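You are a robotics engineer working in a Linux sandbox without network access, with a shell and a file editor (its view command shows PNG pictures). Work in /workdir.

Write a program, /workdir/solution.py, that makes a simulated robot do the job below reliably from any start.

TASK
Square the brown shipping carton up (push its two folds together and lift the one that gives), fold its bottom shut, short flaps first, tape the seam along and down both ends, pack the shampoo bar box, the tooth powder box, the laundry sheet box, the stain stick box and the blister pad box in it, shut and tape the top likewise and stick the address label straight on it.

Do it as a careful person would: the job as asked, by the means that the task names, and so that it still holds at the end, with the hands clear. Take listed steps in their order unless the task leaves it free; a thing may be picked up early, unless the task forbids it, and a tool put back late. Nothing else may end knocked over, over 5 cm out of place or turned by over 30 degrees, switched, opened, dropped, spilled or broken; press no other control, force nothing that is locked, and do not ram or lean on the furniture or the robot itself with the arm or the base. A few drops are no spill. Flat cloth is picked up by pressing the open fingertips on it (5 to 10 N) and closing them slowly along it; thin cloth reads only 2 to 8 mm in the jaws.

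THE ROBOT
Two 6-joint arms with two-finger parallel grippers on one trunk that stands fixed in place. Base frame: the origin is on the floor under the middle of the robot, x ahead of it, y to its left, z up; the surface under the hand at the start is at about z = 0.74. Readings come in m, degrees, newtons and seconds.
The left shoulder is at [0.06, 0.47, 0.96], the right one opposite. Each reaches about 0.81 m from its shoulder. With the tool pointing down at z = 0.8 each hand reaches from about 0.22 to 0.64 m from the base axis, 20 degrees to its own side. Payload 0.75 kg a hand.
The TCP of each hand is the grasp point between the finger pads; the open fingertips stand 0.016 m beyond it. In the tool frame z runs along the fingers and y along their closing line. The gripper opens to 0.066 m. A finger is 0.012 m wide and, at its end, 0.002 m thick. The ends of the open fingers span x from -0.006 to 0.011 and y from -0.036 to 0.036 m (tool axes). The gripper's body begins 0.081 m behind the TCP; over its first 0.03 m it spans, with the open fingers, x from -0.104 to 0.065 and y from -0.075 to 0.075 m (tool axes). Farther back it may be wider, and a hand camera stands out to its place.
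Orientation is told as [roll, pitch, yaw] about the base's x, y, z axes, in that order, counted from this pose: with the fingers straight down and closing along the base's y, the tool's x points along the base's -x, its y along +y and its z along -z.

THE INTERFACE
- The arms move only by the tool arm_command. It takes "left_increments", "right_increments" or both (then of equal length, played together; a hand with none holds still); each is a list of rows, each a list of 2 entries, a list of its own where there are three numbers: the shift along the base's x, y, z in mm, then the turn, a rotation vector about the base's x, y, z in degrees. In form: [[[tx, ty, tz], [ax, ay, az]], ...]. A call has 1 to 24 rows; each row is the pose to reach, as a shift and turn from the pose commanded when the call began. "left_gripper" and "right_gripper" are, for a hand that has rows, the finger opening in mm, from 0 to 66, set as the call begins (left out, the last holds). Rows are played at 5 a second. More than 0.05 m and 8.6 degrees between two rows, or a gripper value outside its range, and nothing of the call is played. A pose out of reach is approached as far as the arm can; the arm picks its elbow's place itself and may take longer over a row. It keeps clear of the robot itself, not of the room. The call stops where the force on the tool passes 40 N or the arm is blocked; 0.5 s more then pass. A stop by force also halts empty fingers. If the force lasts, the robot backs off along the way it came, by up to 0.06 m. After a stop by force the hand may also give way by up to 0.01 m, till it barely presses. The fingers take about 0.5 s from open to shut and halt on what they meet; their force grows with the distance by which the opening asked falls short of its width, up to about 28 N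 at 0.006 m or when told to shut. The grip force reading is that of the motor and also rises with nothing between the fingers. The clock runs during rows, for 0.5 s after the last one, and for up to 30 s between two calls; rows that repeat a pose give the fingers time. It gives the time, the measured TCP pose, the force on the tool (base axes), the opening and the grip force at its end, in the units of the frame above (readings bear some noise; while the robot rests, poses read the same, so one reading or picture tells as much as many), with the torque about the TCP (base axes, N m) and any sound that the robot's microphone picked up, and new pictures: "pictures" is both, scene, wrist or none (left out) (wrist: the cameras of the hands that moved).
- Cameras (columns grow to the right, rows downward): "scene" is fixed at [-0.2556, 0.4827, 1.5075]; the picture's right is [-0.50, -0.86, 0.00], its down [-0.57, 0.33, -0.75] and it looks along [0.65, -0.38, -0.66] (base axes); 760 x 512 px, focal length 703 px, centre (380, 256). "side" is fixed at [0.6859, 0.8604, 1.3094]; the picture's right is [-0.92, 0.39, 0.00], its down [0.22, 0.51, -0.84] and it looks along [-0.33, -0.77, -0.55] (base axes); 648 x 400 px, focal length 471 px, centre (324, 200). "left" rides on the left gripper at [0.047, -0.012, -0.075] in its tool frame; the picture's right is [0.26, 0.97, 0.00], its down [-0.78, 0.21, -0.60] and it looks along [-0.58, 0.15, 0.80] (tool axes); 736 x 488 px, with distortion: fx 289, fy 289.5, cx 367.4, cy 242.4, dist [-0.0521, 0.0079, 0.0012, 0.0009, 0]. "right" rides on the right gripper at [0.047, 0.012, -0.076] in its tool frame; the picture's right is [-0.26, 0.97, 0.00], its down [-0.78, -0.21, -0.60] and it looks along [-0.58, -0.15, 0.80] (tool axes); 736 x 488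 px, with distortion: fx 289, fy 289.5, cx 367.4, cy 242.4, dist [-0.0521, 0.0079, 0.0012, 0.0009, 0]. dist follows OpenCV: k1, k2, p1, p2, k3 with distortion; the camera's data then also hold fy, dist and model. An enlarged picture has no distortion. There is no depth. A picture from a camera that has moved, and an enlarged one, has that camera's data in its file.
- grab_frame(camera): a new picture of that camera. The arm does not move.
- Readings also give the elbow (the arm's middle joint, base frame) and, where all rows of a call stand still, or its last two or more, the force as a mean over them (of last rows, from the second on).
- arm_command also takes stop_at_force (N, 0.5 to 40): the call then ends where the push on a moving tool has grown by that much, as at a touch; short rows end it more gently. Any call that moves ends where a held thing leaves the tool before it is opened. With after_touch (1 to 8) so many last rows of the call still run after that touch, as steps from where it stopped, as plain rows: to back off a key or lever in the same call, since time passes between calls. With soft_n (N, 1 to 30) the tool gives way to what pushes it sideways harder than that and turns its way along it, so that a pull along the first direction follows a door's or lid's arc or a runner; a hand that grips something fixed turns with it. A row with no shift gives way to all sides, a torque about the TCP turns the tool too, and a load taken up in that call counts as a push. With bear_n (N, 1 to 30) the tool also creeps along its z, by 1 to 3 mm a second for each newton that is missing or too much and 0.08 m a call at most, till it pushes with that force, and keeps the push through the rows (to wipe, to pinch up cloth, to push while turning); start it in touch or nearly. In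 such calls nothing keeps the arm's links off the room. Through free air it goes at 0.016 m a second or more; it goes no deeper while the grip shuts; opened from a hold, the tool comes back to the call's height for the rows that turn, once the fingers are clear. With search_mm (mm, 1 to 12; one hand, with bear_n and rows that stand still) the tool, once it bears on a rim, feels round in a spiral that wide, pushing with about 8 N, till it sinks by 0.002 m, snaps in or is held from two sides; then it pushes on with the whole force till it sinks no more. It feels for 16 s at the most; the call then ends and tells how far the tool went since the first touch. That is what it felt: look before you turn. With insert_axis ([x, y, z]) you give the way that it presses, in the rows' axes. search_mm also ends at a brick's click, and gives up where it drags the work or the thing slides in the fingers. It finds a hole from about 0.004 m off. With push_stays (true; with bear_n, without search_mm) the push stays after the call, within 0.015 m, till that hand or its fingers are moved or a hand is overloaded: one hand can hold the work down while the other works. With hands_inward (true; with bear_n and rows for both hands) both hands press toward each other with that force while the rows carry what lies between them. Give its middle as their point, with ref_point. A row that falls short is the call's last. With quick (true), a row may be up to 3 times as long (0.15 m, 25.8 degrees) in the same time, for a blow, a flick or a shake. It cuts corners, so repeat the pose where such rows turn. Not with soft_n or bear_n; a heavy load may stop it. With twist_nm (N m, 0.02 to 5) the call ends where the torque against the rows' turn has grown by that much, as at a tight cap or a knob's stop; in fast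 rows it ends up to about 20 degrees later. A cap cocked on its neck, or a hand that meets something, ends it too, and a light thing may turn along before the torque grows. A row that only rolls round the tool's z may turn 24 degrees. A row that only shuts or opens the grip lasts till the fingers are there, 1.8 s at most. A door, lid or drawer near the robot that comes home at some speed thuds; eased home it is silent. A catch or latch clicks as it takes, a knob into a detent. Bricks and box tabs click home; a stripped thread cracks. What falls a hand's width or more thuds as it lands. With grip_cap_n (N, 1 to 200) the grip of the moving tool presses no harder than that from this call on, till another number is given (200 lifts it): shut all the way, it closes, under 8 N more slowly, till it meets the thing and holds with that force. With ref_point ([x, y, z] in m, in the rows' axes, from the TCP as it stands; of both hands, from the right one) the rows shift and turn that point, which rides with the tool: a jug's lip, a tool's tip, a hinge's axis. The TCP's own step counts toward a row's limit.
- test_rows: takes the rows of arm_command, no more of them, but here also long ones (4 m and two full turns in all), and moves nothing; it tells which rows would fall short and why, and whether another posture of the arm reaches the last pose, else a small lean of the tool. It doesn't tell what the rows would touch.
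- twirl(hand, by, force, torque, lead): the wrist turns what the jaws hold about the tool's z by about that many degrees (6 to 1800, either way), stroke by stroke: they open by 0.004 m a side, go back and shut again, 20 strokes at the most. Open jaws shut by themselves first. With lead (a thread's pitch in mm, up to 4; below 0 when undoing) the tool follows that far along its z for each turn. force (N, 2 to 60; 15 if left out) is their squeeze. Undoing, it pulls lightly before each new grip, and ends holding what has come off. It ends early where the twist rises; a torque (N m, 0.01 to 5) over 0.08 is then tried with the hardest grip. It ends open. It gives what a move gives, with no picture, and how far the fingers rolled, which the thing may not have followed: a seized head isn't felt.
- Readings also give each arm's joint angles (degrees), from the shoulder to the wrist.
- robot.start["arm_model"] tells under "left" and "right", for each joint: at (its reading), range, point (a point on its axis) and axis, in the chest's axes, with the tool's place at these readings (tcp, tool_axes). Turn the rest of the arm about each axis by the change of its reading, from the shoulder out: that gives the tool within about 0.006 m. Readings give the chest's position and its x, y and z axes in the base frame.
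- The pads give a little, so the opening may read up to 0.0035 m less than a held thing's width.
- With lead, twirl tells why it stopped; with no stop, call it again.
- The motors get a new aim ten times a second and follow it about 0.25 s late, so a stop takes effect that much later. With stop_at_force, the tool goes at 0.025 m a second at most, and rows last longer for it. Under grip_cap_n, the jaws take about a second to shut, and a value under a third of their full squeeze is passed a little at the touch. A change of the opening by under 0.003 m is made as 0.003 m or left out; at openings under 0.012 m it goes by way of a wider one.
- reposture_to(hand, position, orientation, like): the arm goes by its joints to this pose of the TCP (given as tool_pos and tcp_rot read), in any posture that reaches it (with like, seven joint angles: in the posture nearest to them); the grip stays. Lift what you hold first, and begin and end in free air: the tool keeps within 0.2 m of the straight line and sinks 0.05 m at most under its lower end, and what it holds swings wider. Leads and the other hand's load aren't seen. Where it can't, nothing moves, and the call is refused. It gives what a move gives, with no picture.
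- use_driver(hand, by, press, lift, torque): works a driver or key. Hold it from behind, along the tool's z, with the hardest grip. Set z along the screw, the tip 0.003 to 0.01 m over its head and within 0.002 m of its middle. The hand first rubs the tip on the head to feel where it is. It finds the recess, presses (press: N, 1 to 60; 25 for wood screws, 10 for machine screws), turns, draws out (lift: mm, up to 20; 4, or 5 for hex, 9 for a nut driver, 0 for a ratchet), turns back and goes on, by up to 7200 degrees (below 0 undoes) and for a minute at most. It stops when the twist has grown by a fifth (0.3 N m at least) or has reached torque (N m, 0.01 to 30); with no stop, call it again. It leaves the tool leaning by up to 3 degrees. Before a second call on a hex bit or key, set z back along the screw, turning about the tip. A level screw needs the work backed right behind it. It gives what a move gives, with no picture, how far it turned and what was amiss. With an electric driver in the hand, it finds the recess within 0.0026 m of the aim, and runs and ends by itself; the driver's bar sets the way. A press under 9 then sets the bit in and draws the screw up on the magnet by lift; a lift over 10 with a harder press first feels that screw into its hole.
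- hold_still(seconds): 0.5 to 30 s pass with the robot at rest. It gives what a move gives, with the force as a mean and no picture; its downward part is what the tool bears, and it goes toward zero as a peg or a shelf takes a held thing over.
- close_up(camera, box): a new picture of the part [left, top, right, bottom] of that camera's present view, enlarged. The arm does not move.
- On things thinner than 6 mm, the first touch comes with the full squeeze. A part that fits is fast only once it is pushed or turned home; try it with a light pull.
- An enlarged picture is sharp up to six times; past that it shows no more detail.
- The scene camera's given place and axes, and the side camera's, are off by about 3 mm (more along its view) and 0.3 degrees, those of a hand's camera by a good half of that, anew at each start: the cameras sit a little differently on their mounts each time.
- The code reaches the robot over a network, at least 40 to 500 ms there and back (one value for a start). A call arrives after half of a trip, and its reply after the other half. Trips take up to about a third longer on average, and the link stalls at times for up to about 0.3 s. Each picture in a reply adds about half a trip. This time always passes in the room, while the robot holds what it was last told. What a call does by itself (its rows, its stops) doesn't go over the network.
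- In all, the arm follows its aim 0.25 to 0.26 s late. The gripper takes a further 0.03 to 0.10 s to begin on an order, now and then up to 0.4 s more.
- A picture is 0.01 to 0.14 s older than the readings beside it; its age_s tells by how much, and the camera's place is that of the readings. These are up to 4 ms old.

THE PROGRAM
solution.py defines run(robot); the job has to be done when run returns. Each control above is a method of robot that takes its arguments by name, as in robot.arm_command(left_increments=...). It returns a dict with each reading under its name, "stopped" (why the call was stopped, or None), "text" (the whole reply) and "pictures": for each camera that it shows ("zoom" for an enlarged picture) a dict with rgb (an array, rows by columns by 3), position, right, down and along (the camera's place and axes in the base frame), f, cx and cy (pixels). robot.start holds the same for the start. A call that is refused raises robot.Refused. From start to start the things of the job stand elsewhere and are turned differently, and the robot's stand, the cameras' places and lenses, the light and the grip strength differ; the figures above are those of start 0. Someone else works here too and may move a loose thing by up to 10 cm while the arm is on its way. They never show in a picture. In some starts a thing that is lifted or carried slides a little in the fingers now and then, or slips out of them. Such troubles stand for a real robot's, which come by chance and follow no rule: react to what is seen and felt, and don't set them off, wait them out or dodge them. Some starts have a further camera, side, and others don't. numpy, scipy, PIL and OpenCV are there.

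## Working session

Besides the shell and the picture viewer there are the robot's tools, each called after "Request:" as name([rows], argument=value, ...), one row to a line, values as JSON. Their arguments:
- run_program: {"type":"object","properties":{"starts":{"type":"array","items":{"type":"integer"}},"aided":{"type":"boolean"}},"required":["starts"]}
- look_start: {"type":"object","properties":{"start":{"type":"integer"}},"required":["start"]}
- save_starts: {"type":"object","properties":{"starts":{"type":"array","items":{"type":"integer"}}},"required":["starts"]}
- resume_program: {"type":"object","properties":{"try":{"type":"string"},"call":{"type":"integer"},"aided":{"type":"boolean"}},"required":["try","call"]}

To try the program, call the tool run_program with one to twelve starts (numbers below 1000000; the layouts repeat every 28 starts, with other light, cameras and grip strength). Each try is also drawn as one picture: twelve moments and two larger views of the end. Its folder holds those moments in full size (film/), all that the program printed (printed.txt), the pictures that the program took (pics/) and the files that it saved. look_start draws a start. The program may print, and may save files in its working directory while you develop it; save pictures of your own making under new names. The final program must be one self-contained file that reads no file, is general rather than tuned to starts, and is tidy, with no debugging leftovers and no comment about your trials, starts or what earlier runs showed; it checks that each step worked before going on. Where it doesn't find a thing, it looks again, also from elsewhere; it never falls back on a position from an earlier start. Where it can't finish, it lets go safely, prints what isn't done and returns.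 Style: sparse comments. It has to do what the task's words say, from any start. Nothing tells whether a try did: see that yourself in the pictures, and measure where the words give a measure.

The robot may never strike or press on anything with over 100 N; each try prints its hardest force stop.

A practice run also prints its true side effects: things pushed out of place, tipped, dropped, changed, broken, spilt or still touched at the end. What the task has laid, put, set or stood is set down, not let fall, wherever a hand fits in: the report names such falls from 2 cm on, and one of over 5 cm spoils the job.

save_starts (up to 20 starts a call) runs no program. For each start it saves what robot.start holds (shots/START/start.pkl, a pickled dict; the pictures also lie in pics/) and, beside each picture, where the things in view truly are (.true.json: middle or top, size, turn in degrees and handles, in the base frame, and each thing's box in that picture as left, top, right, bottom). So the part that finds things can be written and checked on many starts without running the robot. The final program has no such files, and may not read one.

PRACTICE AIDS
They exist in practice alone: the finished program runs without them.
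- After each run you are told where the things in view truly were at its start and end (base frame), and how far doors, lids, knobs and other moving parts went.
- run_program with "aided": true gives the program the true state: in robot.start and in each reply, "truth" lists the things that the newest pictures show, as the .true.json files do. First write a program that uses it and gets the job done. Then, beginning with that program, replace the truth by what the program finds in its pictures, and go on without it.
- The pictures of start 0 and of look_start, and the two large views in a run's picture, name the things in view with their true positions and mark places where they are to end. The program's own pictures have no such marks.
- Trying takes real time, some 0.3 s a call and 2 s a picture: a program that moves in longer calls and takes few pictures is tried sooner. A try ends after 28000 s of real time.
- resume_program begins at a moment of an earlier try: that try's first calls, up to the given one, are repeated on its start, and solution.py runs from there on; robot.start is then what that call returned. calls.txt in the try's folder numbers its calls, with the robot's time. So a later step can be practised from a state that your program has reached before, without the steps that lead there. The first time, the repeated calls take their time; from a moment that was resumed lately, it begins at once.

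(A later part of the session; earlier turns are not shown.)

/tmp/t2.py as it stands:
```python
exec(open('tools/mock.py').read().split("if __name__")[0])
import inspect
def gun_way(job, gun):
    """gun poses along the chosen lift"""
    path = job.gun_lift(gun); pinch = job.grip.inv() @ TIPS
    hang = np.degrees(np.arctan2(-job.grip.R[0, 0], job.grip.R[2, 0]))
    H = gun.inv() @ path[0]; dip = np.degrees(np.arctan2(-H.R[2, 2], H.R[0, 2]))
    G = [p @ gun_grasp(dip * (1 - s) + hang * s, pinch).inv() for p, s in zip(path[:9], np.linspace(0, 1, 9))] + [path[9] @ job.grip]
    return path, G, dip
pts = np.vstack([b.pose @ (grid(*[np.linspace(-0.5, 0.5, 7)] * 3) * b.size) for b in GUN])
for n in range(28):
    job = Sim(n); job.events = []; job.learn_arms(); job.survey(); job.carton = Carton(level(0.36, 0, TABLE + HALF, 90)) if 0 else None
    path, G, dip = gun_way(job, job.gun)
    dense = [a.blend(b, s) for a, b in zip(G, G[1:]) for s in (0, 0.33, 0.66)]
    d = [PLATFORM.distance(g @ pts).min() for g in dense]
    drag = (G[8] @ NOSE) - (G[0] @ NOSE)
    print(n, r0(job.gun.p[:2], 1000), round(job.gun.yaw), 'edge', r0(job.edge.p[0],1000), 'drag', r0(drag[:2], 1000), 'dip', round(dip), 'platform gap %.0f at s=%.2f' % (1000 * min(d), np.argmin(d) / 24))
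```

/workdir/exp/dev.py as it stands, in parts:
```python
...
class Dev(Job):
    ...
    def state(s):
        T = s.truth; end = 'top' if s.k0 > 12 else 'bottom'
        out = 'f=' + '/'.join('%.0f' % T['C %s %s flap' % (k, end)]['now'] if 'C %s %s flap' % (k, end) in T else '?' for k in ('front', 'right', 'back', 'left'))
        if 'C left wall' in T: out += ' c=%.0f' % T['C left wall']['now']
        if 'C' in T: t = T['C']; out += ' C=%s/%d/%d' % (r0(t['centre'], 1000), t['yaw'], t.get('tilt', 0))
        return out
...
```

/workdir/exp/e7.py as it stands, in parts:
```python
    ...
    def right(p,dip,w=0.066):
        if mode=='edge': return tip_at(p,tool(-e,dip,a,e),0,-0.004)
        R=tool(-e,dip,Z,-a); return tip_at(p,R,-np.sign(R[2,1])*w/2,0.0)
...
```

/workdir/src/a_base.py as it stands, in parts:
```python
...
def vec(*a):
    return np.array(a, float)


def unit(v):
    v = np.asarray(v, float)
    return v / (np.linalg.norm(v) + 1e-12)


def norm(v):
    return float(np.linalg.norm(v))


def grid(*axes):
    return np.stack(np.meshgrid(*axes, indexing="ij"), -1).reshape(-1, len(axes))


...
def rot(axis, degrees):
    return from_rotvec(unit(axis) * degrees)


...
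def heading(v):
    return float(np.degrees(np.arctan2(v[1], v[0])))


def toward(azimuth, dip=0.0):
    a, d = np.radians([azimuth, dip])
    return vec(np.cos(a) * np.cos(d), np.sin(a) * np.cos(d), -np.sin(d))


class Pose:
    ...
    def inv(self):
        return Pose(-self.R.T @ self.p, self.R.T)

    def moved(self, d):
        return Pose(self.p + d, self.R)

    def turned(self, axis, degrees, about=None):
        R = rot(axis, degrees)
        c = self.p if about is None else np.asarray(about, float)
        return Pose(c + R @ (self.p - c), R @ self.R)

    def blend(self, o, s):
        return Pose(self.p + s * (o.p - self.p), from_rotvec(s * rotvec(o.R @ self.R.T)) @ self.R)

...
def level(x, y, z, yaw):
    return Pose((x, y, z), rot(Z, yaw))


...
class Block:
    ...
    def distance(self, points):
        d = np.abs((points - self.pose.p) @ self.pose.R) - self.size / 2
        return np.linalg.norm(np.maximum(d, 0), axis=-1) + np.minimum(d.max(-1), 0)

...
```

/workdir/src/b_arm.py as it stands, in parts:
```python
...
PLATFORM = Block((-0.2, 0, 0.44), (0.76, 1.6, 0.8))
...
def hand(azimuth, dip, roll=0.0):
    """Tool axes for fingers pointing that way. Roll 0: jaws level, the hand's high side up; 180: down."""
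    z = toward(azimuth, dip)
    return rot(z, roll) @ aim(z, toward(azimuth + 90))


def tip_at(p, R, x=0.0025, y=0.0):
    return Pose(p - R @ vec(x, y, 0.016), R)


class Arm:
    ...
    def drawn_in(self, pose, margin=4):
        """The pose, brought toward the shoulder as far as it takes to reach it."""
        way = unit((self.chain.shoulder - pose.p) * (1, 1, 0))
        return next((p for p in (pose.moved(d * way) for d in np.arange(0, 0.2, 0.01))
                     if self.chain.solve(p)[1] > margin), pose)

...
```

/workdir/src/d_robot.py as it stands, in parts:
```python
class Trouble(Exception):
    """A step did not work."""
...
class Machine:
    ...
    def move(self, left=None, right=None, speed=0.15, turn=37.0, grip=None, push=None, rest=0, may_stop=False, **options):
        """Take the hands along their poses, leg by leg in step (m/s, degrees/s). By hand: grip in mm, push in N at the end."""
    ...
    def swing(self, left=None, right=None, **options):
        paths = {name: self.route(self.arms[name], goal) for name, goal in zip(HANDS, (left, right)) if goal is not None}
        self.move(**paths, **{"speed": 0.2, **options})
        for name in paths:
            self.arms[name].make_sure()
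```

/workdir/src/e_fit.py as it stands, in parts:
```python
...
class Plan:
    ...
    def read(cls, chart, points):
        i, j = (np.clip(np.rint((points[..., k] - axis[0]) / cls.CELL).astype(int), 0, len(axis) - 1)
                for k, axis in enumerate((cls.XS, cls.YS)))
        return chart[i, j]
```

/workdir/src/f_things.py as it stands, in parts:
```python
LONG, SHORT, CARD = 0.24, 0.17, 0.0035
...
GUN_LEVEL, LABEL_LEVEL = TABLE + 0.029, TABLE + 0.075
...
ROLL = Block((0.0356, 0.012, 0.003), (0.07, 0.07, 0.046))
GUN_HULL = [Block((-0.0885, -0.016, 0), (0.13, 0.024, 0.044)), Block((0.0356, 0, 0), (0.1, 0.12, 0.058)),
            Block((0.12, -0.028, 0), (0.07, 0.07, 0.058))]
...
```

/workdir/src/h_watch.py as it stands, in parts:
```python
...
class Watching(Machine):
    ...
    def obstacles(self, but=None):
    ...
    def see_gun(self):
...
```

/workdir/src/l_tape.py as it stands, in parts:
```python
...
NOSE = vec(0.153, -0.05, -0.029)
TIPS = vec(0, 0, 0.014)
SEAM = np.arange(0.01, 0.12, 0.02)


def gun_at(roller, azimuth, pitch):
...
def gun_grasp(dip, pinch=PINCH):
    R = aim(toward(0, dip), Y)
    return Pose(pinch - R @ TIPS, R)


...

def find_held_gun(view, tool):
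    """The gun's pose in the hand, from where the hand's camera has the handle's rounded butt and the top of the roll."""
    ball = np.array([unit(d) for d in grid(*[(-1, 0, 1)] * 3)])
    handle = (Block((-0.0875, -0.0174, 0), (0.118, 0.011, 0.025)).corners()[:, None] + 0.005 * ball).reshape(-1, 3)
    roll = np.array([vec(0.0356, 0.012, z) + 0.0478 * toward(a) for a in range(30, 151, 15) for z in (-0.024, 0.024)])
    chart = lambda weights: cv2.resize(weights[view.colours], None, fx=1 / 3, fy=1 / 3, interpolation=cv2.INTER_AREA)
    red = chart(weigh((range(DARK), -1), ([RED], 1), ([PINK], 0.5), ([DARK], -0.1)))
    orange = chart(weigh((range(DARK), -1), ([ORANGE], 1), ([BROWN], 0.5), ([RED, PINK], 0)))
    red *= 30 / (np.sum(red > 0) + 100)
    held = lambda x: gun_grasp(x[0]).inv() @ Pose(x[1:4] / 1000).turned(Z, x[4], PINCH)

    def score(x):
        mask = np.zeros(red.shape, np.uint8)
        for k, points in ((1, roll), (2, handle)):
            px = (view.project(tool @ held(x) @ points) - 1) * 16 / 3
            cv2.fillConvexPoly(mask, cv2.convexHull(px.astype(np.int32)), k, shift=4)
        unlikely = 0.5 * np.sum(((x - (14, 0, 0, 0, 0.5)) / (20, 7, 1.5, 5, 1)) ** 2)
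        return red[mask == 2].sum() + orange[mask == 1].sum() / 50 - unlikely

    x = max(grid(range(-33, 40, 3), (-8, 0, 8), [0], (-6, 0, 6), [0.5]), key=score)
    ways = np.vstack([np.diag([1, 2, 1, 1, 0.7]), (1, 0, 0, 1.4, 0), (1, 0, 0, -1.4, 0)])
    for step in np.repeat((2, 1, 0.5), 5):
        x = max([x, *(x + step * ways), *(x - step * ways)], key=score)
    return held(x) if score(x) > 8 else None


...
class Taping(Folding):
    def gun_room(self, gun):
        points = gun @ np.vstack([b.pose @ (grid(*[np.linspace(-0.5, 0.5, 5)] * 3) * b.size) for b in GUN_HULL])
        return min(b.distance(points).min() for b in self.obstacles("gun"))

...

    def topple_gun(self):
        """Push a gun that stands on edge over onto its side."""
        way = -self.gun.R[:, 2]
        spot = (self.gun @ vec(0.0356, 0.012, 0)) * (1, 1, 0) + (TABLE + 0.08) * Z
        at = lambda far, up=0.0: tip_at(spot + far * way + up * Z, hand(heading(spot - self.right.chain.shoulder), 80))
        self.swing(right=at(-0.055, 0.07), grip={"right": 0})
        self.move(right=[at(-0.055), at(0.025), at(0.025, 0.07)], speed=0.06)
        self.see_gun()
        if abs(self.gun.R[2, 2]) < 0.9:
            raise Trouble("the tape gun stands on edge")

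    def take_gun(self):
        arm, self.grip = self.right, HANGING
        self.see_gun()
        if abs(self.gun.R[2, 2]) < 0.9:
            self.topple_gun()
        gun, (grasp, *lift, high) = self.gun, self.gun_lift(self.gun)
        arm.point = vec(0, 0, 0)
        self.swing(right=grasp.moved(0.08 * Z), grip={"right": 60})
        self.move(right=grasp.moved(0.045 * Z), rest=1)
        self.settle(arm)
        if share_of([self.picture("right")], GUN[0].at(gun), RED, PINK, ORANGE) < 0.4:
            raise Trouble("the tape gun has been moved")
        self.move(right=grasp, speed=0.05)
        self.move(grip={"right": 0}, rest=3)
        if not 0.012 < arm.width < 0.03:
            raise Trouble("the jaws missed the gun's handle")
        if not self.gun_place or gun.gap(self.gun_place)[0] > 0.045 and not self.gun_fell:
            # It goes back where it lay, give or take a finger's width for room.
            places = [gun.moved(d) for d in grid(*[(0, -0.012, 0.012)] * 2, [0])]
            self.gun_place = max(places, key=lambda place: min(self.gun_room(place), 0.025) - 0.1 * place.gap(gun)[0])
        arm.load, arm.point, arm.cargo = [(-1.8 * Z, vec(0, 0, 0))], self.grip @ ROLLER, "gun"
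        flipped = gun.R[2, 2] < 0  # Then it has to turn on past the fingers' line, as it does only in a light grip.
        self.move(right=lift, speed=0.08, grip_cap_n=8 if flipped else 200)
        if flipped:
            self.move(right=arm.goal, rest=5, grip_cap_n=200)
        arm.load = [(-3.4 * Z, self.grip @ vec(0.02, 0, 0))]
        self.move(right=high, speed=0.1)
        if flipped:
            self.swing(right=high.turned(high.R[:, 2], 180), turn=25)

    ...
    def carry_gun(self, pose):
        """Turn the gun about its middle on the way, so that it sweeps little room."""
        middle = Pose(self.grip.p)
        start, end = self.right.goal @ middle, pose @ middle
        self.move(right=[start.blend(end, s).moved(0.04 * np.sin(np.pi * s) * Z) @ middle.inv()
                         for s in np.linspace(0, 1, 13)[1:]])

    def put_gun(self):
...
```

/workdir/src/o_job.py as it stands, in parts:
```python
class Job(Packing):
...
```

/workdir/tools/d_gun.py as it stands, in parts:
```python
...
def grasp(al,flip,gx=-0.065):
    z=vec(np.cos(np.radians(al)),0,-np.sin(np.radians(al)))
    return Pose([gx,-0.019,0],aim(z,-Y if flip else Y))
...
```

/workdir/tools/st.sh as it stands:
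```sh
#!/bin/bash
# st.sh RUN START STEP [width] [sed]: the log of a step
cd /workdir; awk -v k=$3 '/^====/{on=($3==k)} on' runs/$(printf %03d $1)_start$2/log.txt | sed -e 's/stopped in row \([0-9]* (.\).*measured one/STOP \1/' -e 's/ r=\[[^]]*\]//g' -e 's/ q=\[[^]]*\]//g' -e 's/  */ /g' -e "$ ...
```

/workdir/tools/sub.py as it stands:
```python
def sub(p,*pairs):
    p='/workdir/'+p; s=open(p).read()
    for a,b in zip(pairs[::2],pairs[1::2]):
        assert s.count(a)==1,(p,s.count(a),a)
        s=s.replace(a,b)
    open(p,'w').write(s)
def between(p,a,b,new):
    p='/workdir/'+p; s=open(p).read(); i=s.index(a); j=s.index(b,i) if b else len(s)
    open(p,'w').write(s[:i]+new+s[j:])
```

```bash
cd /workdir && python - <<'E'
exec(open('tools/sub.py').read())
between('src/l_tape.py','    def gun_room','    def topple_gun','''    def gun_room(self, gun, blocks=None):
        points = gun @ np.vstack([b.pose @ (grid(*[np.linspace(-0.5, 0.5, 5)] * 3) * b.size) for b in GUN_HULL])
        return min(b.distance(points).min() for b in blocks or self.obstacles("gun"))

    def gun_lift(self, gun):
        """The hand's way from the handle up. The gun is drawn back, tips on its nose and turns in the jaws till it hangs."""
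        arm, blocks, side, back = self.right, self.obstacles("gun"), np.sign(gun.R[2, 2]), -toward(gun.yaw)
        pinch, hang = self.grip.inv() @ TIPS, np.degrees(np.arctan2(-self.grip.R[0, 0], self.grip.R[2, 0]))
        hang, tilt = (hang, 72 - max(hang, 0)) if side > 0 else (16, 66)
        nose, steep = Pose(NOSE * (1, 1, side)), rot(Z, gun.yaw) @ rot(Y, tilt) @ rot(X, 90 - 90 * side)

        def tipped(s, drag):
            return (gun @ nose).blend(Pose(gun @ nose.p, steep), s).moved(min(2 * s, 1) * drag) @ nose.inv()

        def options():
            ways = back, unit((arm.chain.shoulder - gun.p) * (1, 1, 0))
            for drag in [far * way for far in np.arange(0, 0.21, 0.04) for way in ways]:
                room = min(0.025, *(self.gun_room(tipped(s, drag)) for s in (0.5, 0.75, 1)))
                room += min(0.015, *(self.gun_room(tipped(s, drag), [PLATFORM]) for s in (0.125, 0.25, 0.375)))
                for dip in vec(68, 76, 84, 92, 60, 52) + np.degrees(np.arcsin(gun.R[2, 0])):
                    path = [tipped(s, drag) @ gun_grasp(side * dip * (1 - s) + hang * s, pinch) for s in np.linspace(0, 1, 9)]
                    gaps, margins = np.transpose([arm.room(pose, 0.03, blocks) for pose in path[::2]])
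                    # On a stretched arm the joints' friction reads as a great force.
                    yield min(*margins, 8) + min(margins[-1], 20) / 3 + 200 * (room + min(*gaps, 0.01)) - 8 * norm(drag), path

        path = max(options(), key=lambda option: option[0])[1]
        return path + [arm.drawn_in(path[-1].moved(0.08 * Z + 0.03 * back), 22)]

''')
sub('src/l_tape.py',
'''        self.see_gun()
        if abs(self.gun.R[2, 2]) < 0.9:
            raise Trouble("the tape gun stands on edge")''','''        self.see_gun()
        if on_edge(self.gun):
            raise Trouble("the tape gun stands on edge")''',
'''        if abs(self.gun.R[2, 2]) < 0.9:
            self.topple_gun()''','''        if on_edge(self.gun):
            self.topple_gun()''',
'''        arm.point = vec(0, 0, 0)
        self.swing(right=grasp.moved(0.08 * Z), grip={"right": 60})
        self.move(right=grasp.moved(0.045 * Z), rest=1)''','''        arm.point, up = vec(0, 0, 0), unit(np.cross(grasp.R[:, 1], np.cross(Z, grasp.R[:, 1])))
        self.swing(right=grasp.moved(0.08 * up), grip={"right": 60})
        self.move(right=grasp.moved(0.045 * up), rest=1)''',
'''            places = [gun.moved(d) for d in grid(*[(0, -0.012, 0.012)] * 2, [0])]''',
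'''            places = [level(*(gun.p[:2] + d), GUN_LEVEL, gun.yaw) for d in grid(*[(0, -0.012, 0.012)] * 2)]''',
'''def find_held_gun(''','''def on_edge(gun):
    return abs(gun.R[2, 1]) > abs(gun.R[2, 2])


def find_held_gun(''')
E
python /tmp/t2.py 2>&1 | awk '{print $1,$8,$9,$11,$14}' | tr '\n' ';'; echo; python /tmp/t3.py 2>&1 | grep -v Depre| cut -c1-200; python tools/wrap.py
```

```text
0 [-200, 10] 68 77;1 [-39, -9] 84 24;2 [0, 0] 76 76;3 [0, 0] 76 136;4 [0, 0] 76 140;5 [0, 0] 84 82;6 [0, 0] 76 153;7 [0, 0] 68 95;8 [0, 0] 68 134;9 [-74, -31] 68 215;10 [-32, -23] 68 163;11 [-39, -7] 68 182;12 [0, 0] 76 193;13 [-78, -17] 68 109;14 [0, 0] 84 55;15 [0, 0] 68 136;16 [0, 0] 68 165;17 [-80, -7] 84 25;18 [0, 0] 76 186;19 [-142, -74] 68 250;20 [-36, -18] 68 204;21 [-67, -43] 68 176;22 [0, 0] 76 137;23 [0, 0] 68 105;24 [0, 0] 84 87;25 [0, 0] 68 139;26 [-39, -7] 68 54;27 [-33, -23] 68 172;
  S = pickle.load(open(d + '/states.pkl', 'rb')); n = int(d.split('start')[1]) % 28; out = []
073_start161817 5 [413, -326] 10 8:[0, 0] 73/69 10:[0, 0] 72/71 21:[0, 0] 72/71 21:[-4, -2] -94/214! 23:[0, 0] 82/68
073_start175953 1 [342, -409] 18 8:[-4, -1] 15/21! 10:[-4, -1] 12/25! 21:[-4, -1] 12/25! 23:[-4, -1] 12/25!
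075_start731125 17 [311, -322] 8 8:[-4, 0] 28/21 8:[0, 0] -19/34!
```

```bash
cd /workdir && python - <<'E'
exec(open('tools/sub.py').read())
sub('src/l_tape.py','unit(np.cross(grasp.R[:, 1], np.cross(Z, grasp.R[:, 1])))','np.sign(gun.R[2, 2]) * gun.R[:, 2]')
E
ls tools exp; cat build.sh; grep -l STATES tools/* exp/*; cat exp/noside.py exp/nohelp.py
```

```text
exp:
dev.py
drop.py
e1.py
e10.py
e11.py
e12.py
e13.py
e14.py
e15.py
e16.py
e17.py
e18.py
e19.py
e2.py
e20.py
e21.py
e22.py
e23.py
e24.py
e25.py
e26.py
e27.py
e28.py
e29.py
e3.py
e30.py
e31.py
e32.py
e33.py
e34.py
e4.py
e5.py
e6.py
e7.py
e8.py
e8a.py
e9.py
geo.py
gun.py
keep.py
label.py
nohelp.py
noside.py
once.py
state.py
until.py

tools:
an1.py
an2.py
an3.py
an4.py
an5.py
an6.py
an7.py
cases.py
ckpt.py
colstat.py
colstat2.py
d_cal.py
d_close.py
d_fork.py
d_fork2.py
d_fork3.py
d_gun.py
d_gun2.py
d_gun3.py
d_pick.py
d_slot.py
d_stand.py
d_tape.py
d_tape2.py
d_twist.py
d_wall.py
ends.py
ev.sh
felt.py
fq.py
last.sh
layouts.py
layouts2.py
layouts3.py
lg.sh
lib.py
maps.py
mkworld.py
mock.py
mockall.sh
mont.py
pic.py
pics.py
plane.py
raw.py
rect.py
servo2.py
st.sh
stiff.py
strip.py
sub.py
t_cal.py
t_find.py
t_gunlift.py
t_held.py
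t_ik.py
t_keep.py
t_lab.py
t_lab2.py
t_lab3.py
tape.py
tri.py
world.json
wrap.py
zm.sh
#!/bin/bash
# usage: build.sh exp/file.py  (dev build)
cd /workdir; for f in src/*.py exp/dev.py "$@"; do cat $f; echo; echo; done > solution.py; python3 -m py_compile solution.py
tools/ckpt.py
exp/dev.py
exp/e12.py
exp/e13.py
exp/e14.py
exp/e15.py
exp/e16.py
exp/e17.py
exp/e18.py
exp/e19.py
exp/e20.py
exp/e22.py
exp/e23.py
exp/e24.py
exp/state.py
plain_init = Watching.__init__
def init_without_side(s, robot):
    plain_init(s, robot); s.fixed.pop('side', None)
Watching.__init__ = init_without_side
HELP = False
```

```bash
cd /workdir && cat tools/ckpt.py tools/ev.sh; head -c 300 exp/state.py
```

```text
"""ckpt.py RUN START CALL [...] -> exp/state.py"""
import sys,pickle,glob
a=list(map(int,sys.argv[1:])); out={}
for r,s,c in zip(a[::3],a[1::3],a[2::3]):
    d=glob.glob('/workdir/runs/%03d_start%d*'%(r,s))[0]
    st=pickle.load(open(d+'/states.pkl','rb'))
    k=max(n for n in st if n<=c); x=st[k]; x['n']=c; out[tuple(x['cam'][1])]=x; print(d,k)
open('/workdir/exp/state.py','w').write('STATES = %r\n'%out)
#!/bin/bash
# ev.sh RUN [STARTS]: the steps, troubles and bad sightings
cd /workdir; r=$1; shift; for d in $(if [ $# = 0 ]; then ls -d runs/$(printf %03d $r)_start*; else for s in $@; do echo runs/$(printf %03d $r)_start$s; done; fi); do echo "--- $d"; 
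awk '/^====/{step=$2" "$3" "$(NF-1)" "$NF; steps=steps" "$3; next} /^!!!!|BAD|NONE|Error|^  File|^end|^  cal|^NOTE/{print "   ("step")", $0} END{print "   steps:" steps}' $d/log.txt | sed -e 's/(the readings are.*//' -e 's/; the commanded.*//' -e 's/, / /g' | cut -c1-${W:-170}; done
STATES = {9: {'arms': {'left': {'name': 'left', 'offset': ('arr', [-0.6, -0.9, 0.4, 3.3, -0.3, 0.8]), 'drift': ('arr', [-0.15293496423972508, 0.2414503283947611, -0.19547137225208933, 0.1427240726125929, 0.33326715001341434, -0.2547059757582964]), 'bias': ('arr', [-4.925891614447098e-05, 0.000134300
```

```bash
cd /workdir && cat > exp/drop2.py <<'E'
HELP = False
DROPS = [None, ('x', 0.29, -0.3, 10, 60), ('x', 0.26, -0.28, -10, 50), ('c', -0.21, -80, 65), ('x', 0.31, -0.3, 25, 70)]
plain_steps = Job.steps
def drop_steps(s):
    def drop(k, how):
        def f():
            if k in s.dropped: return
            s.dropped.add(k)
            s.take_gun()
            if how is None: return s.put_gun()
            if how[0] == 'x': flat, tilt = level(how[1], how[2], GUN_LEVEL, how[3]), how[4]
            else:
                c = s.carton.pose @ vec(LONG / 2, 0, 0); yaw = s.carton.yaw + how[2] + 90
                flat, tilt = level(*(c + toward(yaw) * (-how[1] - 0.153))[:2], GUN_LEVEL, yaw), how[3]
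            pose = flat.turned(flat.R[:, 1], tilt, flat @ NOSE).moved(0.004 * Z) @ s.grip.inv()
            s.carry_gun(pose.moved(0.05 * Z)); s.move(right=pose, speed=0.08)
            s.move(grip={'right': 50}, rest=4, may_stop=True)
            s.move(right=s.right.goal.moved(0.03 * Z - 0.09 * s.right.goal.R[:, 2]), may_stop=True)
            s.move(grip={'right': 0}, rest=3, may_stop=True)
            raise Trouble("dropped on purpose")
        return f
    s.dropped = set()
    steps = plain_steps(s)
    return steps[:8] + [("drop %d" % k, drop(k, how)) for k, how in enumerate(DROPS)]
Job.steps = drop_steps
E
python tools/ckpt.py 75 731125 157 2>/dev/null && ./build.sh exp/state.py exp/noside.py exp/drop2.py && echo ok
```

```text
/workdir/runs/075_start731125 157  File "solution.py", line 2444
    STATES = {(0.0348, 0.6132, 1.6564): {'arms': {'left': {'name': 'left', 'foot': ('Block', {'pose': ('Pose', {'p': ('arr', [0.0601, 0.47009999999999996, 0.8898999999999999]), 'R': ('arr', [[1.0, 0.0, 0.0], [0.0, 1.0, 0.0], [0.0, 0.0, 1.0]])}), 'size': ('arr', [0.2, 0.16, 0.12])}), 'offset': ('arr', [1.0693996326676924, -0.080157957417763, -0.5447842689169858, -1.2472067070022101, -1.2623021261470697, 1.7518695897154477]), 'drift': ('arr', [0.11994790720480834, 0.11471506475729393, -0.09092511197962591, 0.23232516122581565, -0.018726795811714686, -0.10304789011394637]), 'bias': ('arr', [-1.9621587592136494e-05, 5.965487884614871e-05, -4.5113151788862465e-06, 9.704686539587117e-05, -6.135931598178686e-05, -4.107483891607009e-05]), 'way': ('arr', [-1.0, 1.0, 1.0, -1.0, 0.014383654083239605, -1.0]), 'push': ('arr', [0.0, 0.0, -20.0]), 'point': ('arr', [-0.0025, 0.0, 0.016]), 'cargo': None, 'load': [], 'held': [], 'goal': ('Pose', {'p': ('arr', [0.3551713939481969, 0.08090899341931931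, 0.944
                                                                                                                                                                                                                                                                                                                                                                                                                                                                                                                                                                                                                                                                                                                                                                                                                                                                                                                                                                                                                                           ^
SyntaxError: invalid syntax
```

Request:
resume_program(try="075_start731125", call=157)

```text
start 731125: the program crashed; ended at 260 s after 0 calls; force stops 0; side effects: wj carton back bottom is still touched; wj carton front bottom is still touched; picture: runs/076_start731125/film.png
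truly, at the start (base frame, m): brown shipping carton middle [0.293, 0.069, 0.742], turned -90.0 degrees; shampoo bar box middle [0.388, 0.483, 0.757], turned 154.0 degrees; brown shipping carton inside top [0.249, 0.069, 0.828], turned -90.0 degrees; tooth powder box middle [0.26, 0.483, 0.758], turned -83.0 degrees; laundry sheet box middle [0.318, 0.314, 0.755], turned -169.0 degrees; stain stick box middle [0.579, 0.354, 0.756], turned -153.0 degrees; blister pad box middle [0.564, 0.072, 0.753], turned -122.0 degrees; address label middle [0.527, -0.458, 0.815], turned -69.0 degrees; brown shipping carton left wall middle [0.293, 0.104, 0.749], turned to 2.0 degrees (shut 90.0, open 0.0); brown shipping carton back wall middle [0.292, -0.101, 0.752], turned to 178.0 degrees (shut 90.0, open 0.0); brown shipping carton front bottom flap middle [0.199, 0.07, 0.742], turned to 0.0 degrees (shut 90.0, open 0.0); brown shipping carton left bottom flap middle [0.203, 0.105, 0.749], turned to 0.0 degrees (shut 90.0, open 0.0); brown shipping carton front top flap middle [0.387, 0.068, 0.742], turned to 0.0 degrees (shut 90.0, open 0.0); brown shipping carton left top flap middle [0.383, 0.103, 0.749], turned to 0.0 degrees (shut 90.0, open 0.0); brown shipping carton back bottom flap middle [0.198, -0.1, 0.752], turned to 0.0 degrees (shut 90.0, open 0.0); brown shipping carton back top flap middle [0.386, -0.102, 0.752], turned to 0.0 degrees (shut 90.0, open 0.0)
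truly, at the end (base frame, m): brown shipping carton middle [0.273, -0.016, 0.876], turned -82.0 degrees; shampoo bar box middle [0.388, 0.483, 0.757], turned 154.0 degrees; brown shipping carton inside top [0.359, -0.004, 0.921], turned -82.0 degrees; tooth powder box middle [0.26, 0.483, 0.758], turned -83.0 degrees; laundry sheet box middle [0.318, 0.314, 0.755], turned -169.0 degrees; stain stick box middle [0.579, 0.354, 0.756], turned -153.0 degrees; blister pad box middle [0.461, 0.585, 0.753], turned -165.0 degrees; address label middle [0.527, -0.458, 0.815], turned -69.0 degrees; brown shipping carton left bottom flap middle [0.348, 0.075, 0.923], turned to 90.0 degrees (shut 90.0, open 0.0); brown shipping carton left wall middle [0.342, 0.118, 0.876], turned to 90.2 degrees (shut 90.0, open 0.0); brown shipping carton back bottom flap middle [0.402, 0.003, 0.927], turned to 90.3 degrees (shut 90.0, open 0.0); brown shipping carton front bottom flap middle [0.316, -0.01, 0.927], turned to 90.3 degrees (shut 90.0, open 0.0); brown shipping carton back wall middle [0.445, 0.009, 0.876], turned to 89.8 degrees (shut 90.0, open 0.0); brown shipping carton left top flap middle [0.342, 0.117, 0.786], turned to 0.2 degrees (shut 90.0, open 0.0); brown shipping carton right bottom flap middle [0.37, -0.081, 0.923], turned to 90.0 degrees (shut 90.0, open 0.0); brown shipping carton back top flap middle [0.446, 0.009, 0.783], turned to -0.7 degrees (shut 90.0, open 0.0)
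truly, parts that move: brown shipping carton left wall turns from 90 (shut) to 0 (open) degrees: 2 at the start, 2 to 135 on the way, 90.2 at the end; brown shipping carton back wall turns from 90 (shut) to 0 (open) degrees: 178 at the start, 45 to 178 on the way, 89.8 at the end; brown shipping carton front bottom flap turns from 90 (shut) to 0 (open) degrees: 0 at the start, -4.1 to 90.3 on the way, 90.3 at the end; brown shipping carton left bottom flap turns from 90 (shut) to 0 (open) degrees: 0 at the start, 0 to 103.6 on the way, 90 at the end; brown shipping carton front top flap turns from 90 (shut) to 0 (open) degrees: 0 at the start, 0 to 3.7 on the way, 3.4 at the end; brown shipping carton left top flap turns from 90 (shut) to 0 (open) degrees: 0 at the start, 0 to 0.2 on the way, 0.2 at the end; brown shipping carton back bottom flap turns from 90 (shut) to 0 (open) degrees: 0 at the start, -8.5 to 90.3 on the way, 90.3 at the end; brown shipping carton back top flap turns from 90 (shut) to 0 (open) degrees: 0 at the start, -1.9 to 2.3 on the way, -0.7 at the end
Traceback (most recent call last):
  File "solution.py", line 2444
    STATES = {(0.0348, 0.6132, 1.6564): {'arms': {'left': {'name': 'left', 'foot': ('Block', {'pose': ('Pose', {'p': ('arr', [0.0601, 0.47009999999999996, 0.8898999999999999]), 'R': ('arr', [[1.0, 0.0, 0.0], [0.0, 1.0, 0.0], [0.0, 0.0, 1.0]])}), 'size': ('arr', [0.2, 0.16, 0.12])}), 'offset': ('arr', [1.0693996326676924, -0.080157957417763, -0.5447842689169858, -1.2472067070022101, -1.2623021261470697, 1.7518695897154477]), 'drift': ('arr', [0.11994790720480834, 0.11471506475729393, -0.09092511197962591, 0.23232516122581565, -0.018726795811714686, -0.10304789011394637]), 'bias': ('arr', [-1.9621587592136494e-05, 5.965487884614871e-05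, -4.5113151788862465e-06, 9.704686539587117e-05, -6.135931598178686e-05, -4.107483891607009e-05]), 'way': ('arr', [-1.0, 1.0, 1.0, -1.0, 0.014383654083239605, -1.0]), 'push': ('arr', [0.0, 0.0, -20.0]), 'point': ('arr', [-0.0025, 0.0, 0.016]), 'cargo': None, 'load': [], 'held': [], 'goal': ('Pose', {'p': ('arr', [0.3551713939481969, 0.08090899341931931, 0.944
                                                                                                                                                                                                                                                                                                                                                                                                                                                                                                                                                                                                                                                                                                                                                                                                                                                                                                                                                                                                                                           ^
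SyntaxError: invalid syntax
```

```bash
cd /workdir && sed -i "s/x=st\[k\]; /x=st[k]; x['own'].pop('squaring',None); /" tools/ckpt.py && python tools/ckpt.py 75 731125 157 2>/dev/null && ./build.sh exp/state.py exp/noside.py exp/drop2.py 2>&1 | cut -c1-200 && grep -n "grab_frame(camera=c)" exp/dev.py | cut -c1-100; python - <<'E'
import re
s=open('/workdir/exp/state.py').read()
print(re.findall(r"<[^>]*>",s)[:5])
E
```

```text
/workdir/runs/075_start731125 157
34:            spy.start = dict(robot.start, pictures={c: spy.grab_frame(camera=c)['pictures'][c] fo
[]
```

Request:
resume_program(try="075_start731125", call=157)

```text
start 731125: the program ran to its end; ended at 496 s after 155 calls; force stops 0; side effects: none; picture: runs/077_start731125/film.png
truly, at the start (base frame, m): brown shipping carton middle [0.293, 0.069, 0.742], turned -90.0 degrees; shampoo bar box middle [0.388, 0.483, 0.757], turned 154.0 degrees; brown shipping carton inside top [0.249, 0.069, 0.828], turned -90.0 degrees; tooth powder box middle [0.26, 0.483, 0.758], turned -83.0 degrees; laundry sheet box middle [0.318, 0.314, 0.755], turned -169.0 degrees; stain stick box middle [0.579, 0.354, 0.756], turned -153.0 degrees; blister pad box middle [0.564, 0.072, 0.753], turned -122.0 degrees; address label middle [0.527, -0.458, 0.815], turned -69.0 degrees; brown shipping carton left wall middle [0.293, 0.104, 0.749], turned to 2.0 degrees (shut 90.0, open 0.0); brown shipping carton back wall middle [0.292, -0.101, 0.752], turned to 178.0 degrees (shut 90.0, open 0.0); brown shipping carton front bottom flap middle [0.199, 0.07, 0.742], turned to 0.0 degrees (shut 90.0, open 0.0); brown shipping carton left bottom flap middle [0.203, 0.105, 0.749], turned to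 0.0 degrees (shut 90.0, open 0.0); brown shipping carton front top flap middle [0.387, 0.068, 0.742], turned to 0.0 degrees (shut 90.0, open 0.0); brown shipping carton left top flap middle [0.383, 0.103, 0.749], turned to 0.0 degrees (shut 90.0, open 0.0); brown shipping carton back bottom flap middle [0.198, -0.1, 0.752], turned to 0.0 degrees (shut 90.0, open 0.0); brown shipping carton back top flap middle [0.386, -0.102, 0.752], turned to 0.0 degrees (shut 90.0, open 0.0)
truly, at the end (base frame, m): brown shipping carton middle [0.275, -0.015, 0.876], turned -82.0 degrees; shampoo bar box middle [0.388, 0.483, 0.757], turned 154.0 degrees; brown shipping carton inside top [0.361, -0.003, 0.921], turned -82.0 degrees; tooth powder box middle [0.26, 0.483, 0.758], turned -83.0 degrees; laundry sheet box middle [0.318, 0.314, 0.755], turned -169.0 degrees; stain stick box middle [0.579, 0.354, 0.756], turned -153.0 degrees; blister pad box middle [0.461, 0.585, 0.753], turned -165.0 degrees; address label middle [0.527, -0.458, 0.815], turned -69.0 degrees; brown shipping carton left bottom flap middle [0.35, 0.075, 0.925], turned to 87.5 degrees (shut 90.0, open 0.0); brown shipping carton left wall middle [0.344, 0.118, 0.876], turned to 89.9 degrees (shut 90.0, open 0.0); brown shipping carton front bottom flap middle [0.309, -0.01, 0.954], turned to 52.2 degrees (shut 90.0, open 0.0); brown shipping carton back bottom flap middle [0.413, 0.004, 0.954], turned to 52.2 degrees (shut 90.0, open 0.0); brown shipping carton left top flap middle [0.344, 0.117, 0.787], turned to 0.2 degrees (shut 90.0, open 0.0); red tape gun middle [0.268, -0.51, 0.789], turned -54.0 degrees; brown shipping carton back wall middle [0.447, 0.009, 0.876], turned to 90.1 degrees (shut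 90.0, open 0.0); brown shipping carton right bottom flap middle [0.372, -0.081, 0.925], turned to 87.5 degrees (shut 90.0, open 0.0)
truly, parts that move: brown shipping carton left wall turns from 90 (shut) to 0 (open) degrees: 2 at the start, 2 to 90.2 on the way, 89.9 at the end; brown shipping carton back wall turns from 90 (shut) to 0 (open) degrees: 178 at the start, 89.8 to 178 on the way, 90.1 at the end; brown shipping carton front bottom flap turns from 90 (shut) to 0 (open) degrees: 0 at the start, 0 to 90.3 on the way, 52.2 at the end; brown shipping carton left bottom flap turns from 90 (shut) to 0 (open) degrees: 0 at the start, 0 to 90 on the way, 87.5 at the end; brown shipping carton front top flap turns from 90 (shut) to 0 (open) degrees: 0 at the start, 0 to 0 on the way, 0 at the end; brown shipping carton left top flap turns from 90 (shut) to 0 (open) degrees: 0 at the start, 0 to 0.2 on the way, 0.2 at the end; brown shipping carton back bottom flap turns from 90 (shut) to 0 (open) degrees: 0 at the start, 0 to 90.3 on the way, 52.2 at the end; brown shipping carton back top flap turns from 90 (shut) to 0 (open) degrees: 0 at the start, -1.1 to 0.4 on the way, 0.4 at the end
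Gave up: the tape gun stands on edge. Not done: drop 1; drop 2; drop 3; drop 4
```

```bash
cd /workdir && tools/st.sh 77 731125 9 150 | head -120 | grep -v -E "back_off|open_free|see_carton|find_carton" | cut -c1-130; tools/ev.sh 77
```

```text
==== [178] 9 drop 1 t=293 rt=139
[179] see_gun:7 | r [267 -320 990] d=[-1.3 0.0 1.1] F=[0 1 -5] w=65.8 # f=?/?/?/?
 see find_gun [367, -305, 769]/-3
[182] take_gun:7 | r [290 -319 861] d=[1.2 1.4 0.9] F=[1 1 4] w=59.6 # f=?/?/?/?
[183] take_gun:8 | r [289 -318 825] d=[-0.0 1.6 0.4] F=[0 2 3] w=59.6 # f=?/?/?/?
[184] take_gun:9 | r [288 -321 824] d=[-0.9 -1.4 -0.6] F=[-4 -3 1] w=59.6 # f=?/?/?/?
 share take_gun 0.93
[186] take_gun:12 | r [290 -321 780] d=[1.6 -0.5 -0.5] F=[0 2 2] w=59.6 # f=?/?/?/?
[187] take_gun:13 | r [290 -320 779] d=[1.2 -0.2 -0.6] F=[1 2 4] w=21.6 # f=?/?/?/?
[188] take_gun:22 | r [365 -326 967] d=[-2.2 -1.5 -3.1] F=[-7 -3 -7] w=21.6 # f=?/?/?/?
[189] take_gun:26 | r [336 -324 1047] d=[-1.7 -1.1 -2.5] F=[2 1 -10] w=21.6 # f=?/?/?/?
[190] f:10 | r [350 -310 1014] d=[-0.4 -1.2 -1.4] F=[0 0 0] w=21.8 # f=?/?/?/?
[191] f:10 | r [351 -311 965] d=[0.0 -2.3 -0.5] F=[0 0 0] w=21.6 # f=?/?/?/?
[192] f:11 | r [350 -311 964] d=[-0.4 -1.9 -0.8] F=[0 0 0] w=49.8 # f=?/?/?/?
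[193] f:12 | r [314 -317 1081] d=[-0.3 -1.6 3.8] F=[1 0 -5] w=49.8 # f=?/?/?/?
[194] f:13 | r [313 -316 1083] d=[-1.1 -0.9 6.0] F=[-1 -1 -4] w=0.0 # f=?/?/?/?
!!!! [194] drop 1: dropped on purpose
==== [194] 9 recover t=318 rt=245
[203] see_gun:6 | r [254 -309 991] d=[-0.1 -0.4 1.6] F=[4 4 3] w=65.8 # f=?/?/?/?
[206] see_gun:7 | r [144 -325 989] d=[-0.4 -1.0 -0.3] F=[3 5 1] w=65.8 # f=?/?/?/?
 see find_gun [326, -300, 788]/10
[209] see_gun:6 | r [225 -322 1008] d=[-1.4 -1.3 0.0] F=[-4 -4 -3] w=65.8 # f=?/?/?/?
[212] see_gun:7 | r [148 -325 990] d=[-0.1 -0.9 1.2] F=[3 5 1] w=65.8 # f=?/?/?/?
 see find_gun [327, -301, 788]/10
[215] topple_gun:5 | r [353 -241 907] d=[-1.9 -0.6 0.9] F=[-5 -5 0] w=0.0 # f=?/?/?/?
[216] topple_gun:6 | r [368 -320 907] d=[0.2 -0.7 0.5] F=[0 0 -5] w=0.0 # f=?/?/?/?
[217] see_gun:6 | r [227 -321 1008] d=[0.1 -0.7 -0.2] F=[4 4 1] w=65.8 # f=?/?/?/?
[220] see_gun:7 | r [151 -368 990] d=[-0.9 -0.1 0.7] F=[3 5 3] w=65.8 # f=?/?/?/?
 see find_gun [336, -358, 788]/-6
!!!! [222] recover: the tape gun stands on edge
==== [222] 9 recover t=359 rt=361
[231] see_gun:6 | r [235 -380 1009] d=[-1.1 -1.8 1.0] F=[3 3 2] w=65.8 # f=?/?/?/?
[234] see_gun:7 | r [150 -363 993] d=[-1.8 1.3 3.4] F=[2 4 2] w=65.8 # f=?/?/?/?
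 see find_gun [336, -358, 788]/-6
[237] see_gun:6 | r [236 -379 1008] d=[-0.3 -0.5 -0.5] F=[-4 -3 -2] w=65.8 # f=?/?/?/?
[240] see_gun:7 | r [150 -363 990] d=[-1.8 0.4 1.1] F=[2 4 2] w=65.8 # f=?/?/?/?
 see find_gun [336, -359, 788]/-6
[243] topple_gun:5 | r [379 -309 906] d=[-0.6 -0.9 -0.3] F=[-6 -4 0] w=0.0 # f=?/?/?/?
[244] topple_gun:6 | r [370 -389 907] d=[-0.3 -1.4 0.4] F=[1 -1 -6] w=0.0 # f=?/?/?/?
[245] see_gun:6 | r [237 -380 1010] d=[0.9 -1.7 1.7] F=[5 3 2] w=65.5 # f=?/?/?/?
[248] see_gun:7 | r [151 -397 990] d=[-0.8 -1.3 1.2] F=[4 3 3] w=65.5 # f=?/?/?/?
 see find_gun [329, -417, 788]/-22
!!!! [250] recover: the tape gun stands on edge
==== [250] 9 recover t=400 rt=466
[259] see_gun:6 | r [231 -436 1009] d=[1.8 0.9 1.1] F=[4 1 4] w=65.5 # f=?/?/?/?
[262] see_gun:7 | r [152 -397 990] d=[-0.1 -0.5 1.3] F=[4 3 3] w=65.5 # f=?/?/?/?
 see find_gun [329, -417, 788]/-22
[265] see_gun:6 | r [229 -436 1008] d=[-0.2 0.7 0.3] F=[-4 0 -3] w=65.5 # f=?/?/?/?
[268] see_gun:7 | r [151 -396 990] d=[-0.6 -0.4 1.2] F=[2 3 3] w=65.5 # f=?/?/?/?
 see find_gun [329, -417, 788]/-22
[271] topple_gun:5 | r [383 -380 906] d=[-0.4 -0.1 -0.6] F=[-7 -2 0] w=0.0 # f=?/?/?/?
[272] topple_gun:6 | r [354 -456 906] d=[0.3 -1.7 -0.2] F=[0 0 -6] w=0.0 # f=?/?/?/?
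[273] see_gun:6 | r [229 -435 1009] d=[0.4 2.1 0.5] F=[4 0 3] w=65.5 # f=?/?/?/?
[276] see_gun:7 | r [143 -428 990] d=[-1.0 0.3 1.3] F=[3 -1 3] w=65.5 # f=?/?/?/?
 see find_gun [305, -472, 788]/-35
!!!! [278] recover: the tape gun stands on edge
==== [278] 9 recover t=443 rt=575
[287] see_gun:6 | r [204 -492 1009] d=[-1.5 -0.2 0.5] F=[4 0 4] w=65.5 # f=?/?/?/?
[290] see_gun:7 | r [140 -440 991] d=[-0.5 0.2 2.3] F=[3 2 3] w=65.5 # f=?/?/?/?
 see find_gun [305, -471, 788]/-34
[293] see_gun:6 | r [205 -491 1008] d=[-0.1 0.4 0.4] F=[-4 2 -3] w=65.5 # f=?/?/?/?
[296] see_gun:7 | r [135 -439 990] d=[-1.1 0.9 0.9] F=[4 2 3] w=65.5 # f=?/?/?/?
 see find_gun [305, -472, 788]/-34
[299] topple_gun:5 | r [366 -447 907] d=[-1.3 0.2 0.5] F=[-5 0 1] w=0.0 # f=?/?/?/?
[300] topple_gun:6 | r [322 -515 905] d=[0.1 -1.8 -1.4] F=[0 -1 -6] w=0.0 # f=?/?/?/?
[301] see_gun:6 | r [205 -493 1008] d=[-0.3 -1.2 -0.3] F=[4 -2 1] w=65.5 # f=?/?/?/?
[304] see_gun:7 | r [120 -464 990] d=[0.1 0.1 1.2] F=[3 -1 3] w=65.5 # f=?/?/?/?
 see find_gun [268, -514, 788]/-53
!!!! [306] recover: the tape gun stands on edge
end 312 496.3 701.4134814739227
--- runs/077_start731125
   ([178] 9 t=293 rt=139) !!!! [194] drop 1: dropped on purpose
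   ([194] 9 t=318 rt=245) !!!! [222] recover: the tape gun stands on edge
   ([222] 9 t=359 rt=361) !!!! [250] recover: the tape gun stands on edge
   ([250] 9 t=400 rt=466) !!!! [278] recover: the tape gun stands on edge
   ([278] 9 t=443 rt=575) !!!! [306] recover: the tape gun stands on edge
   ([278] 9 t=443 rt=575) end 312 496.3 701.4134814739227
   steps: 8 9 9 9 9 9
```

View /workdir/runs/077_start731125/film.png

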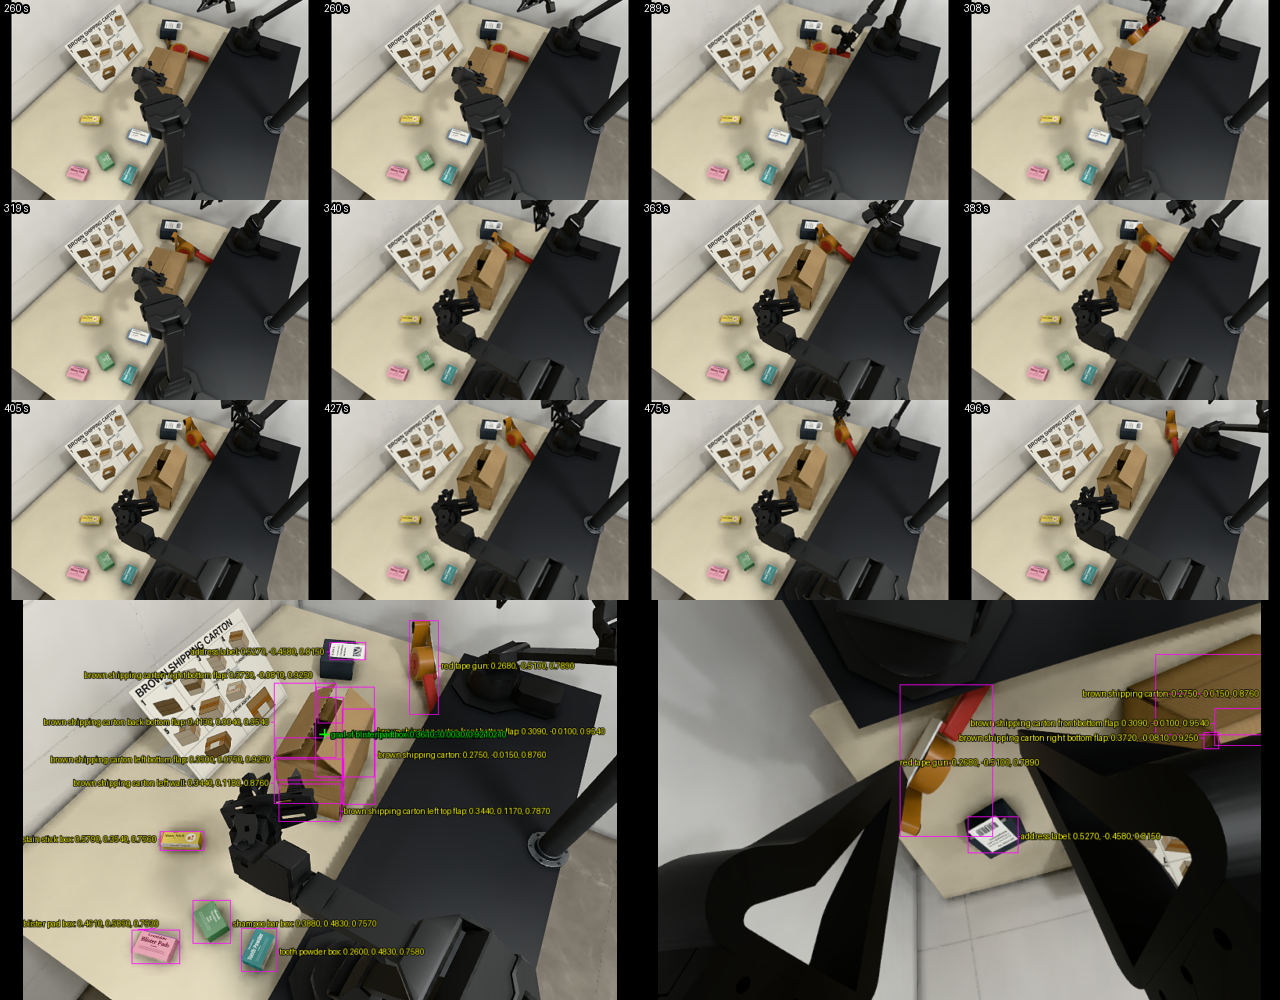

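```bash
cd /workdir && python - <<'E'
exec(open('tools/sub.py').read())
between('src/l_tape.py','    def topple_gun','        self.see_gun()\n        if on_edge','''    def topple_gun(self):
        """Push a gun that stands on edge over onto its side. The fingertip has to rise with it, or it only slides."""
        arm, gun, blocks = self.right, self.gun, self.obstacles("gun")

        def options():
            for side, dip, roll in grid((-1, 1), (50, 62, 74), (0, 90, 180, 270)):
                way = toward(heading(side * gun.R[:, 2]))
                path = [tip_at(gun @ ROLL.pose.p + far * way + up * Z, hand(heading(way), dip, roll)) for far, up in STROKE]
                gaps, margins = np.transpose([arm.room(pose, 0, blocks) for pose in path])
                room = min(0.02, self.gun_room(gun.turned(np.cross(Z, way), 90).moved(0.075 * way)))
                yield min(*margins, 8) + 200 * room + 600 * min(*gaps, 0.01) - dip / 12 - side, path

        over, *path = max(options(), key=lambda option: option[0])[1]
        self.swing(right=over, grip={"right": 0})
        self.move(right=path, speed=0.06)
''')
sub('src/l_tape.py','SEAM = np.arange(0.01, 0.12, 0.02)\n','SEAM = np.arange(0.01, 0.12, 0.02)\nSTROKE = (-0.055, 0.1), (-0.055, 0.025), (-0.028, 0.025), (0, 0.041), (0.035, 0.05), (0.02, 0.11)\n')
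E
python tools/ckpt.py 77 731125 178 2>/dev/null && ./build.sh exp/state.py exp/noside.py exp/drop2.py 2>&1 | cut -c1-200; head -3 runs/077_start731125/calls.txt; wc -l runs/077_start731125/calls.txt; tail -2 runs/077_start731125/calls.txt; grep -a -n "^\[17[5-9]\]" runs/077_start731125/log.txt | cut -c1-60; sed -n 170,182p runs/077_start731125/calls.txt
```

```text
/workdir/runs/077_start731125 178
1 0.1 s grab_frame
2 0.7 s grab_frame
3 4.0 s arm_command
312 runs/077_start731125/calls.txt
311 495.5 s arm_command
312 496.3 s arm_command
16:[175] put_gun:9  | r [283 -314 809] d=[-0.1 -0.6 0.0] r=[
17:[176] put_gun:11  | r [288 -314 784] d=[-0.2 -1.4 0.3] r=
18:[177] put_gun:12  | r [287 -315 783] d=[-0.7 -1.7 -0.3] r
19:[178] put_gun:14  | r [289 -314 862] d=[0.9 -1.3 -0.8] r=
21:[179] see_gun:7  | r [267 -320 990] d=[-1.3 0.0 1.1] r=[0
170 281.2 s arm_command
171 282.2 s arm_command
172 282.3 s grab_frame
173 284.5 s arm_command
174 285.9 s arm_command
175 289.1 s arm_command
176 290.5 s arm_command
177 291.9 s arm_command
178 293.3 s arm_command
179 295.1 s arm_command
180 295.2 s close_up
181 295.4 s grab_frame
182 298.3 s arm_command
```

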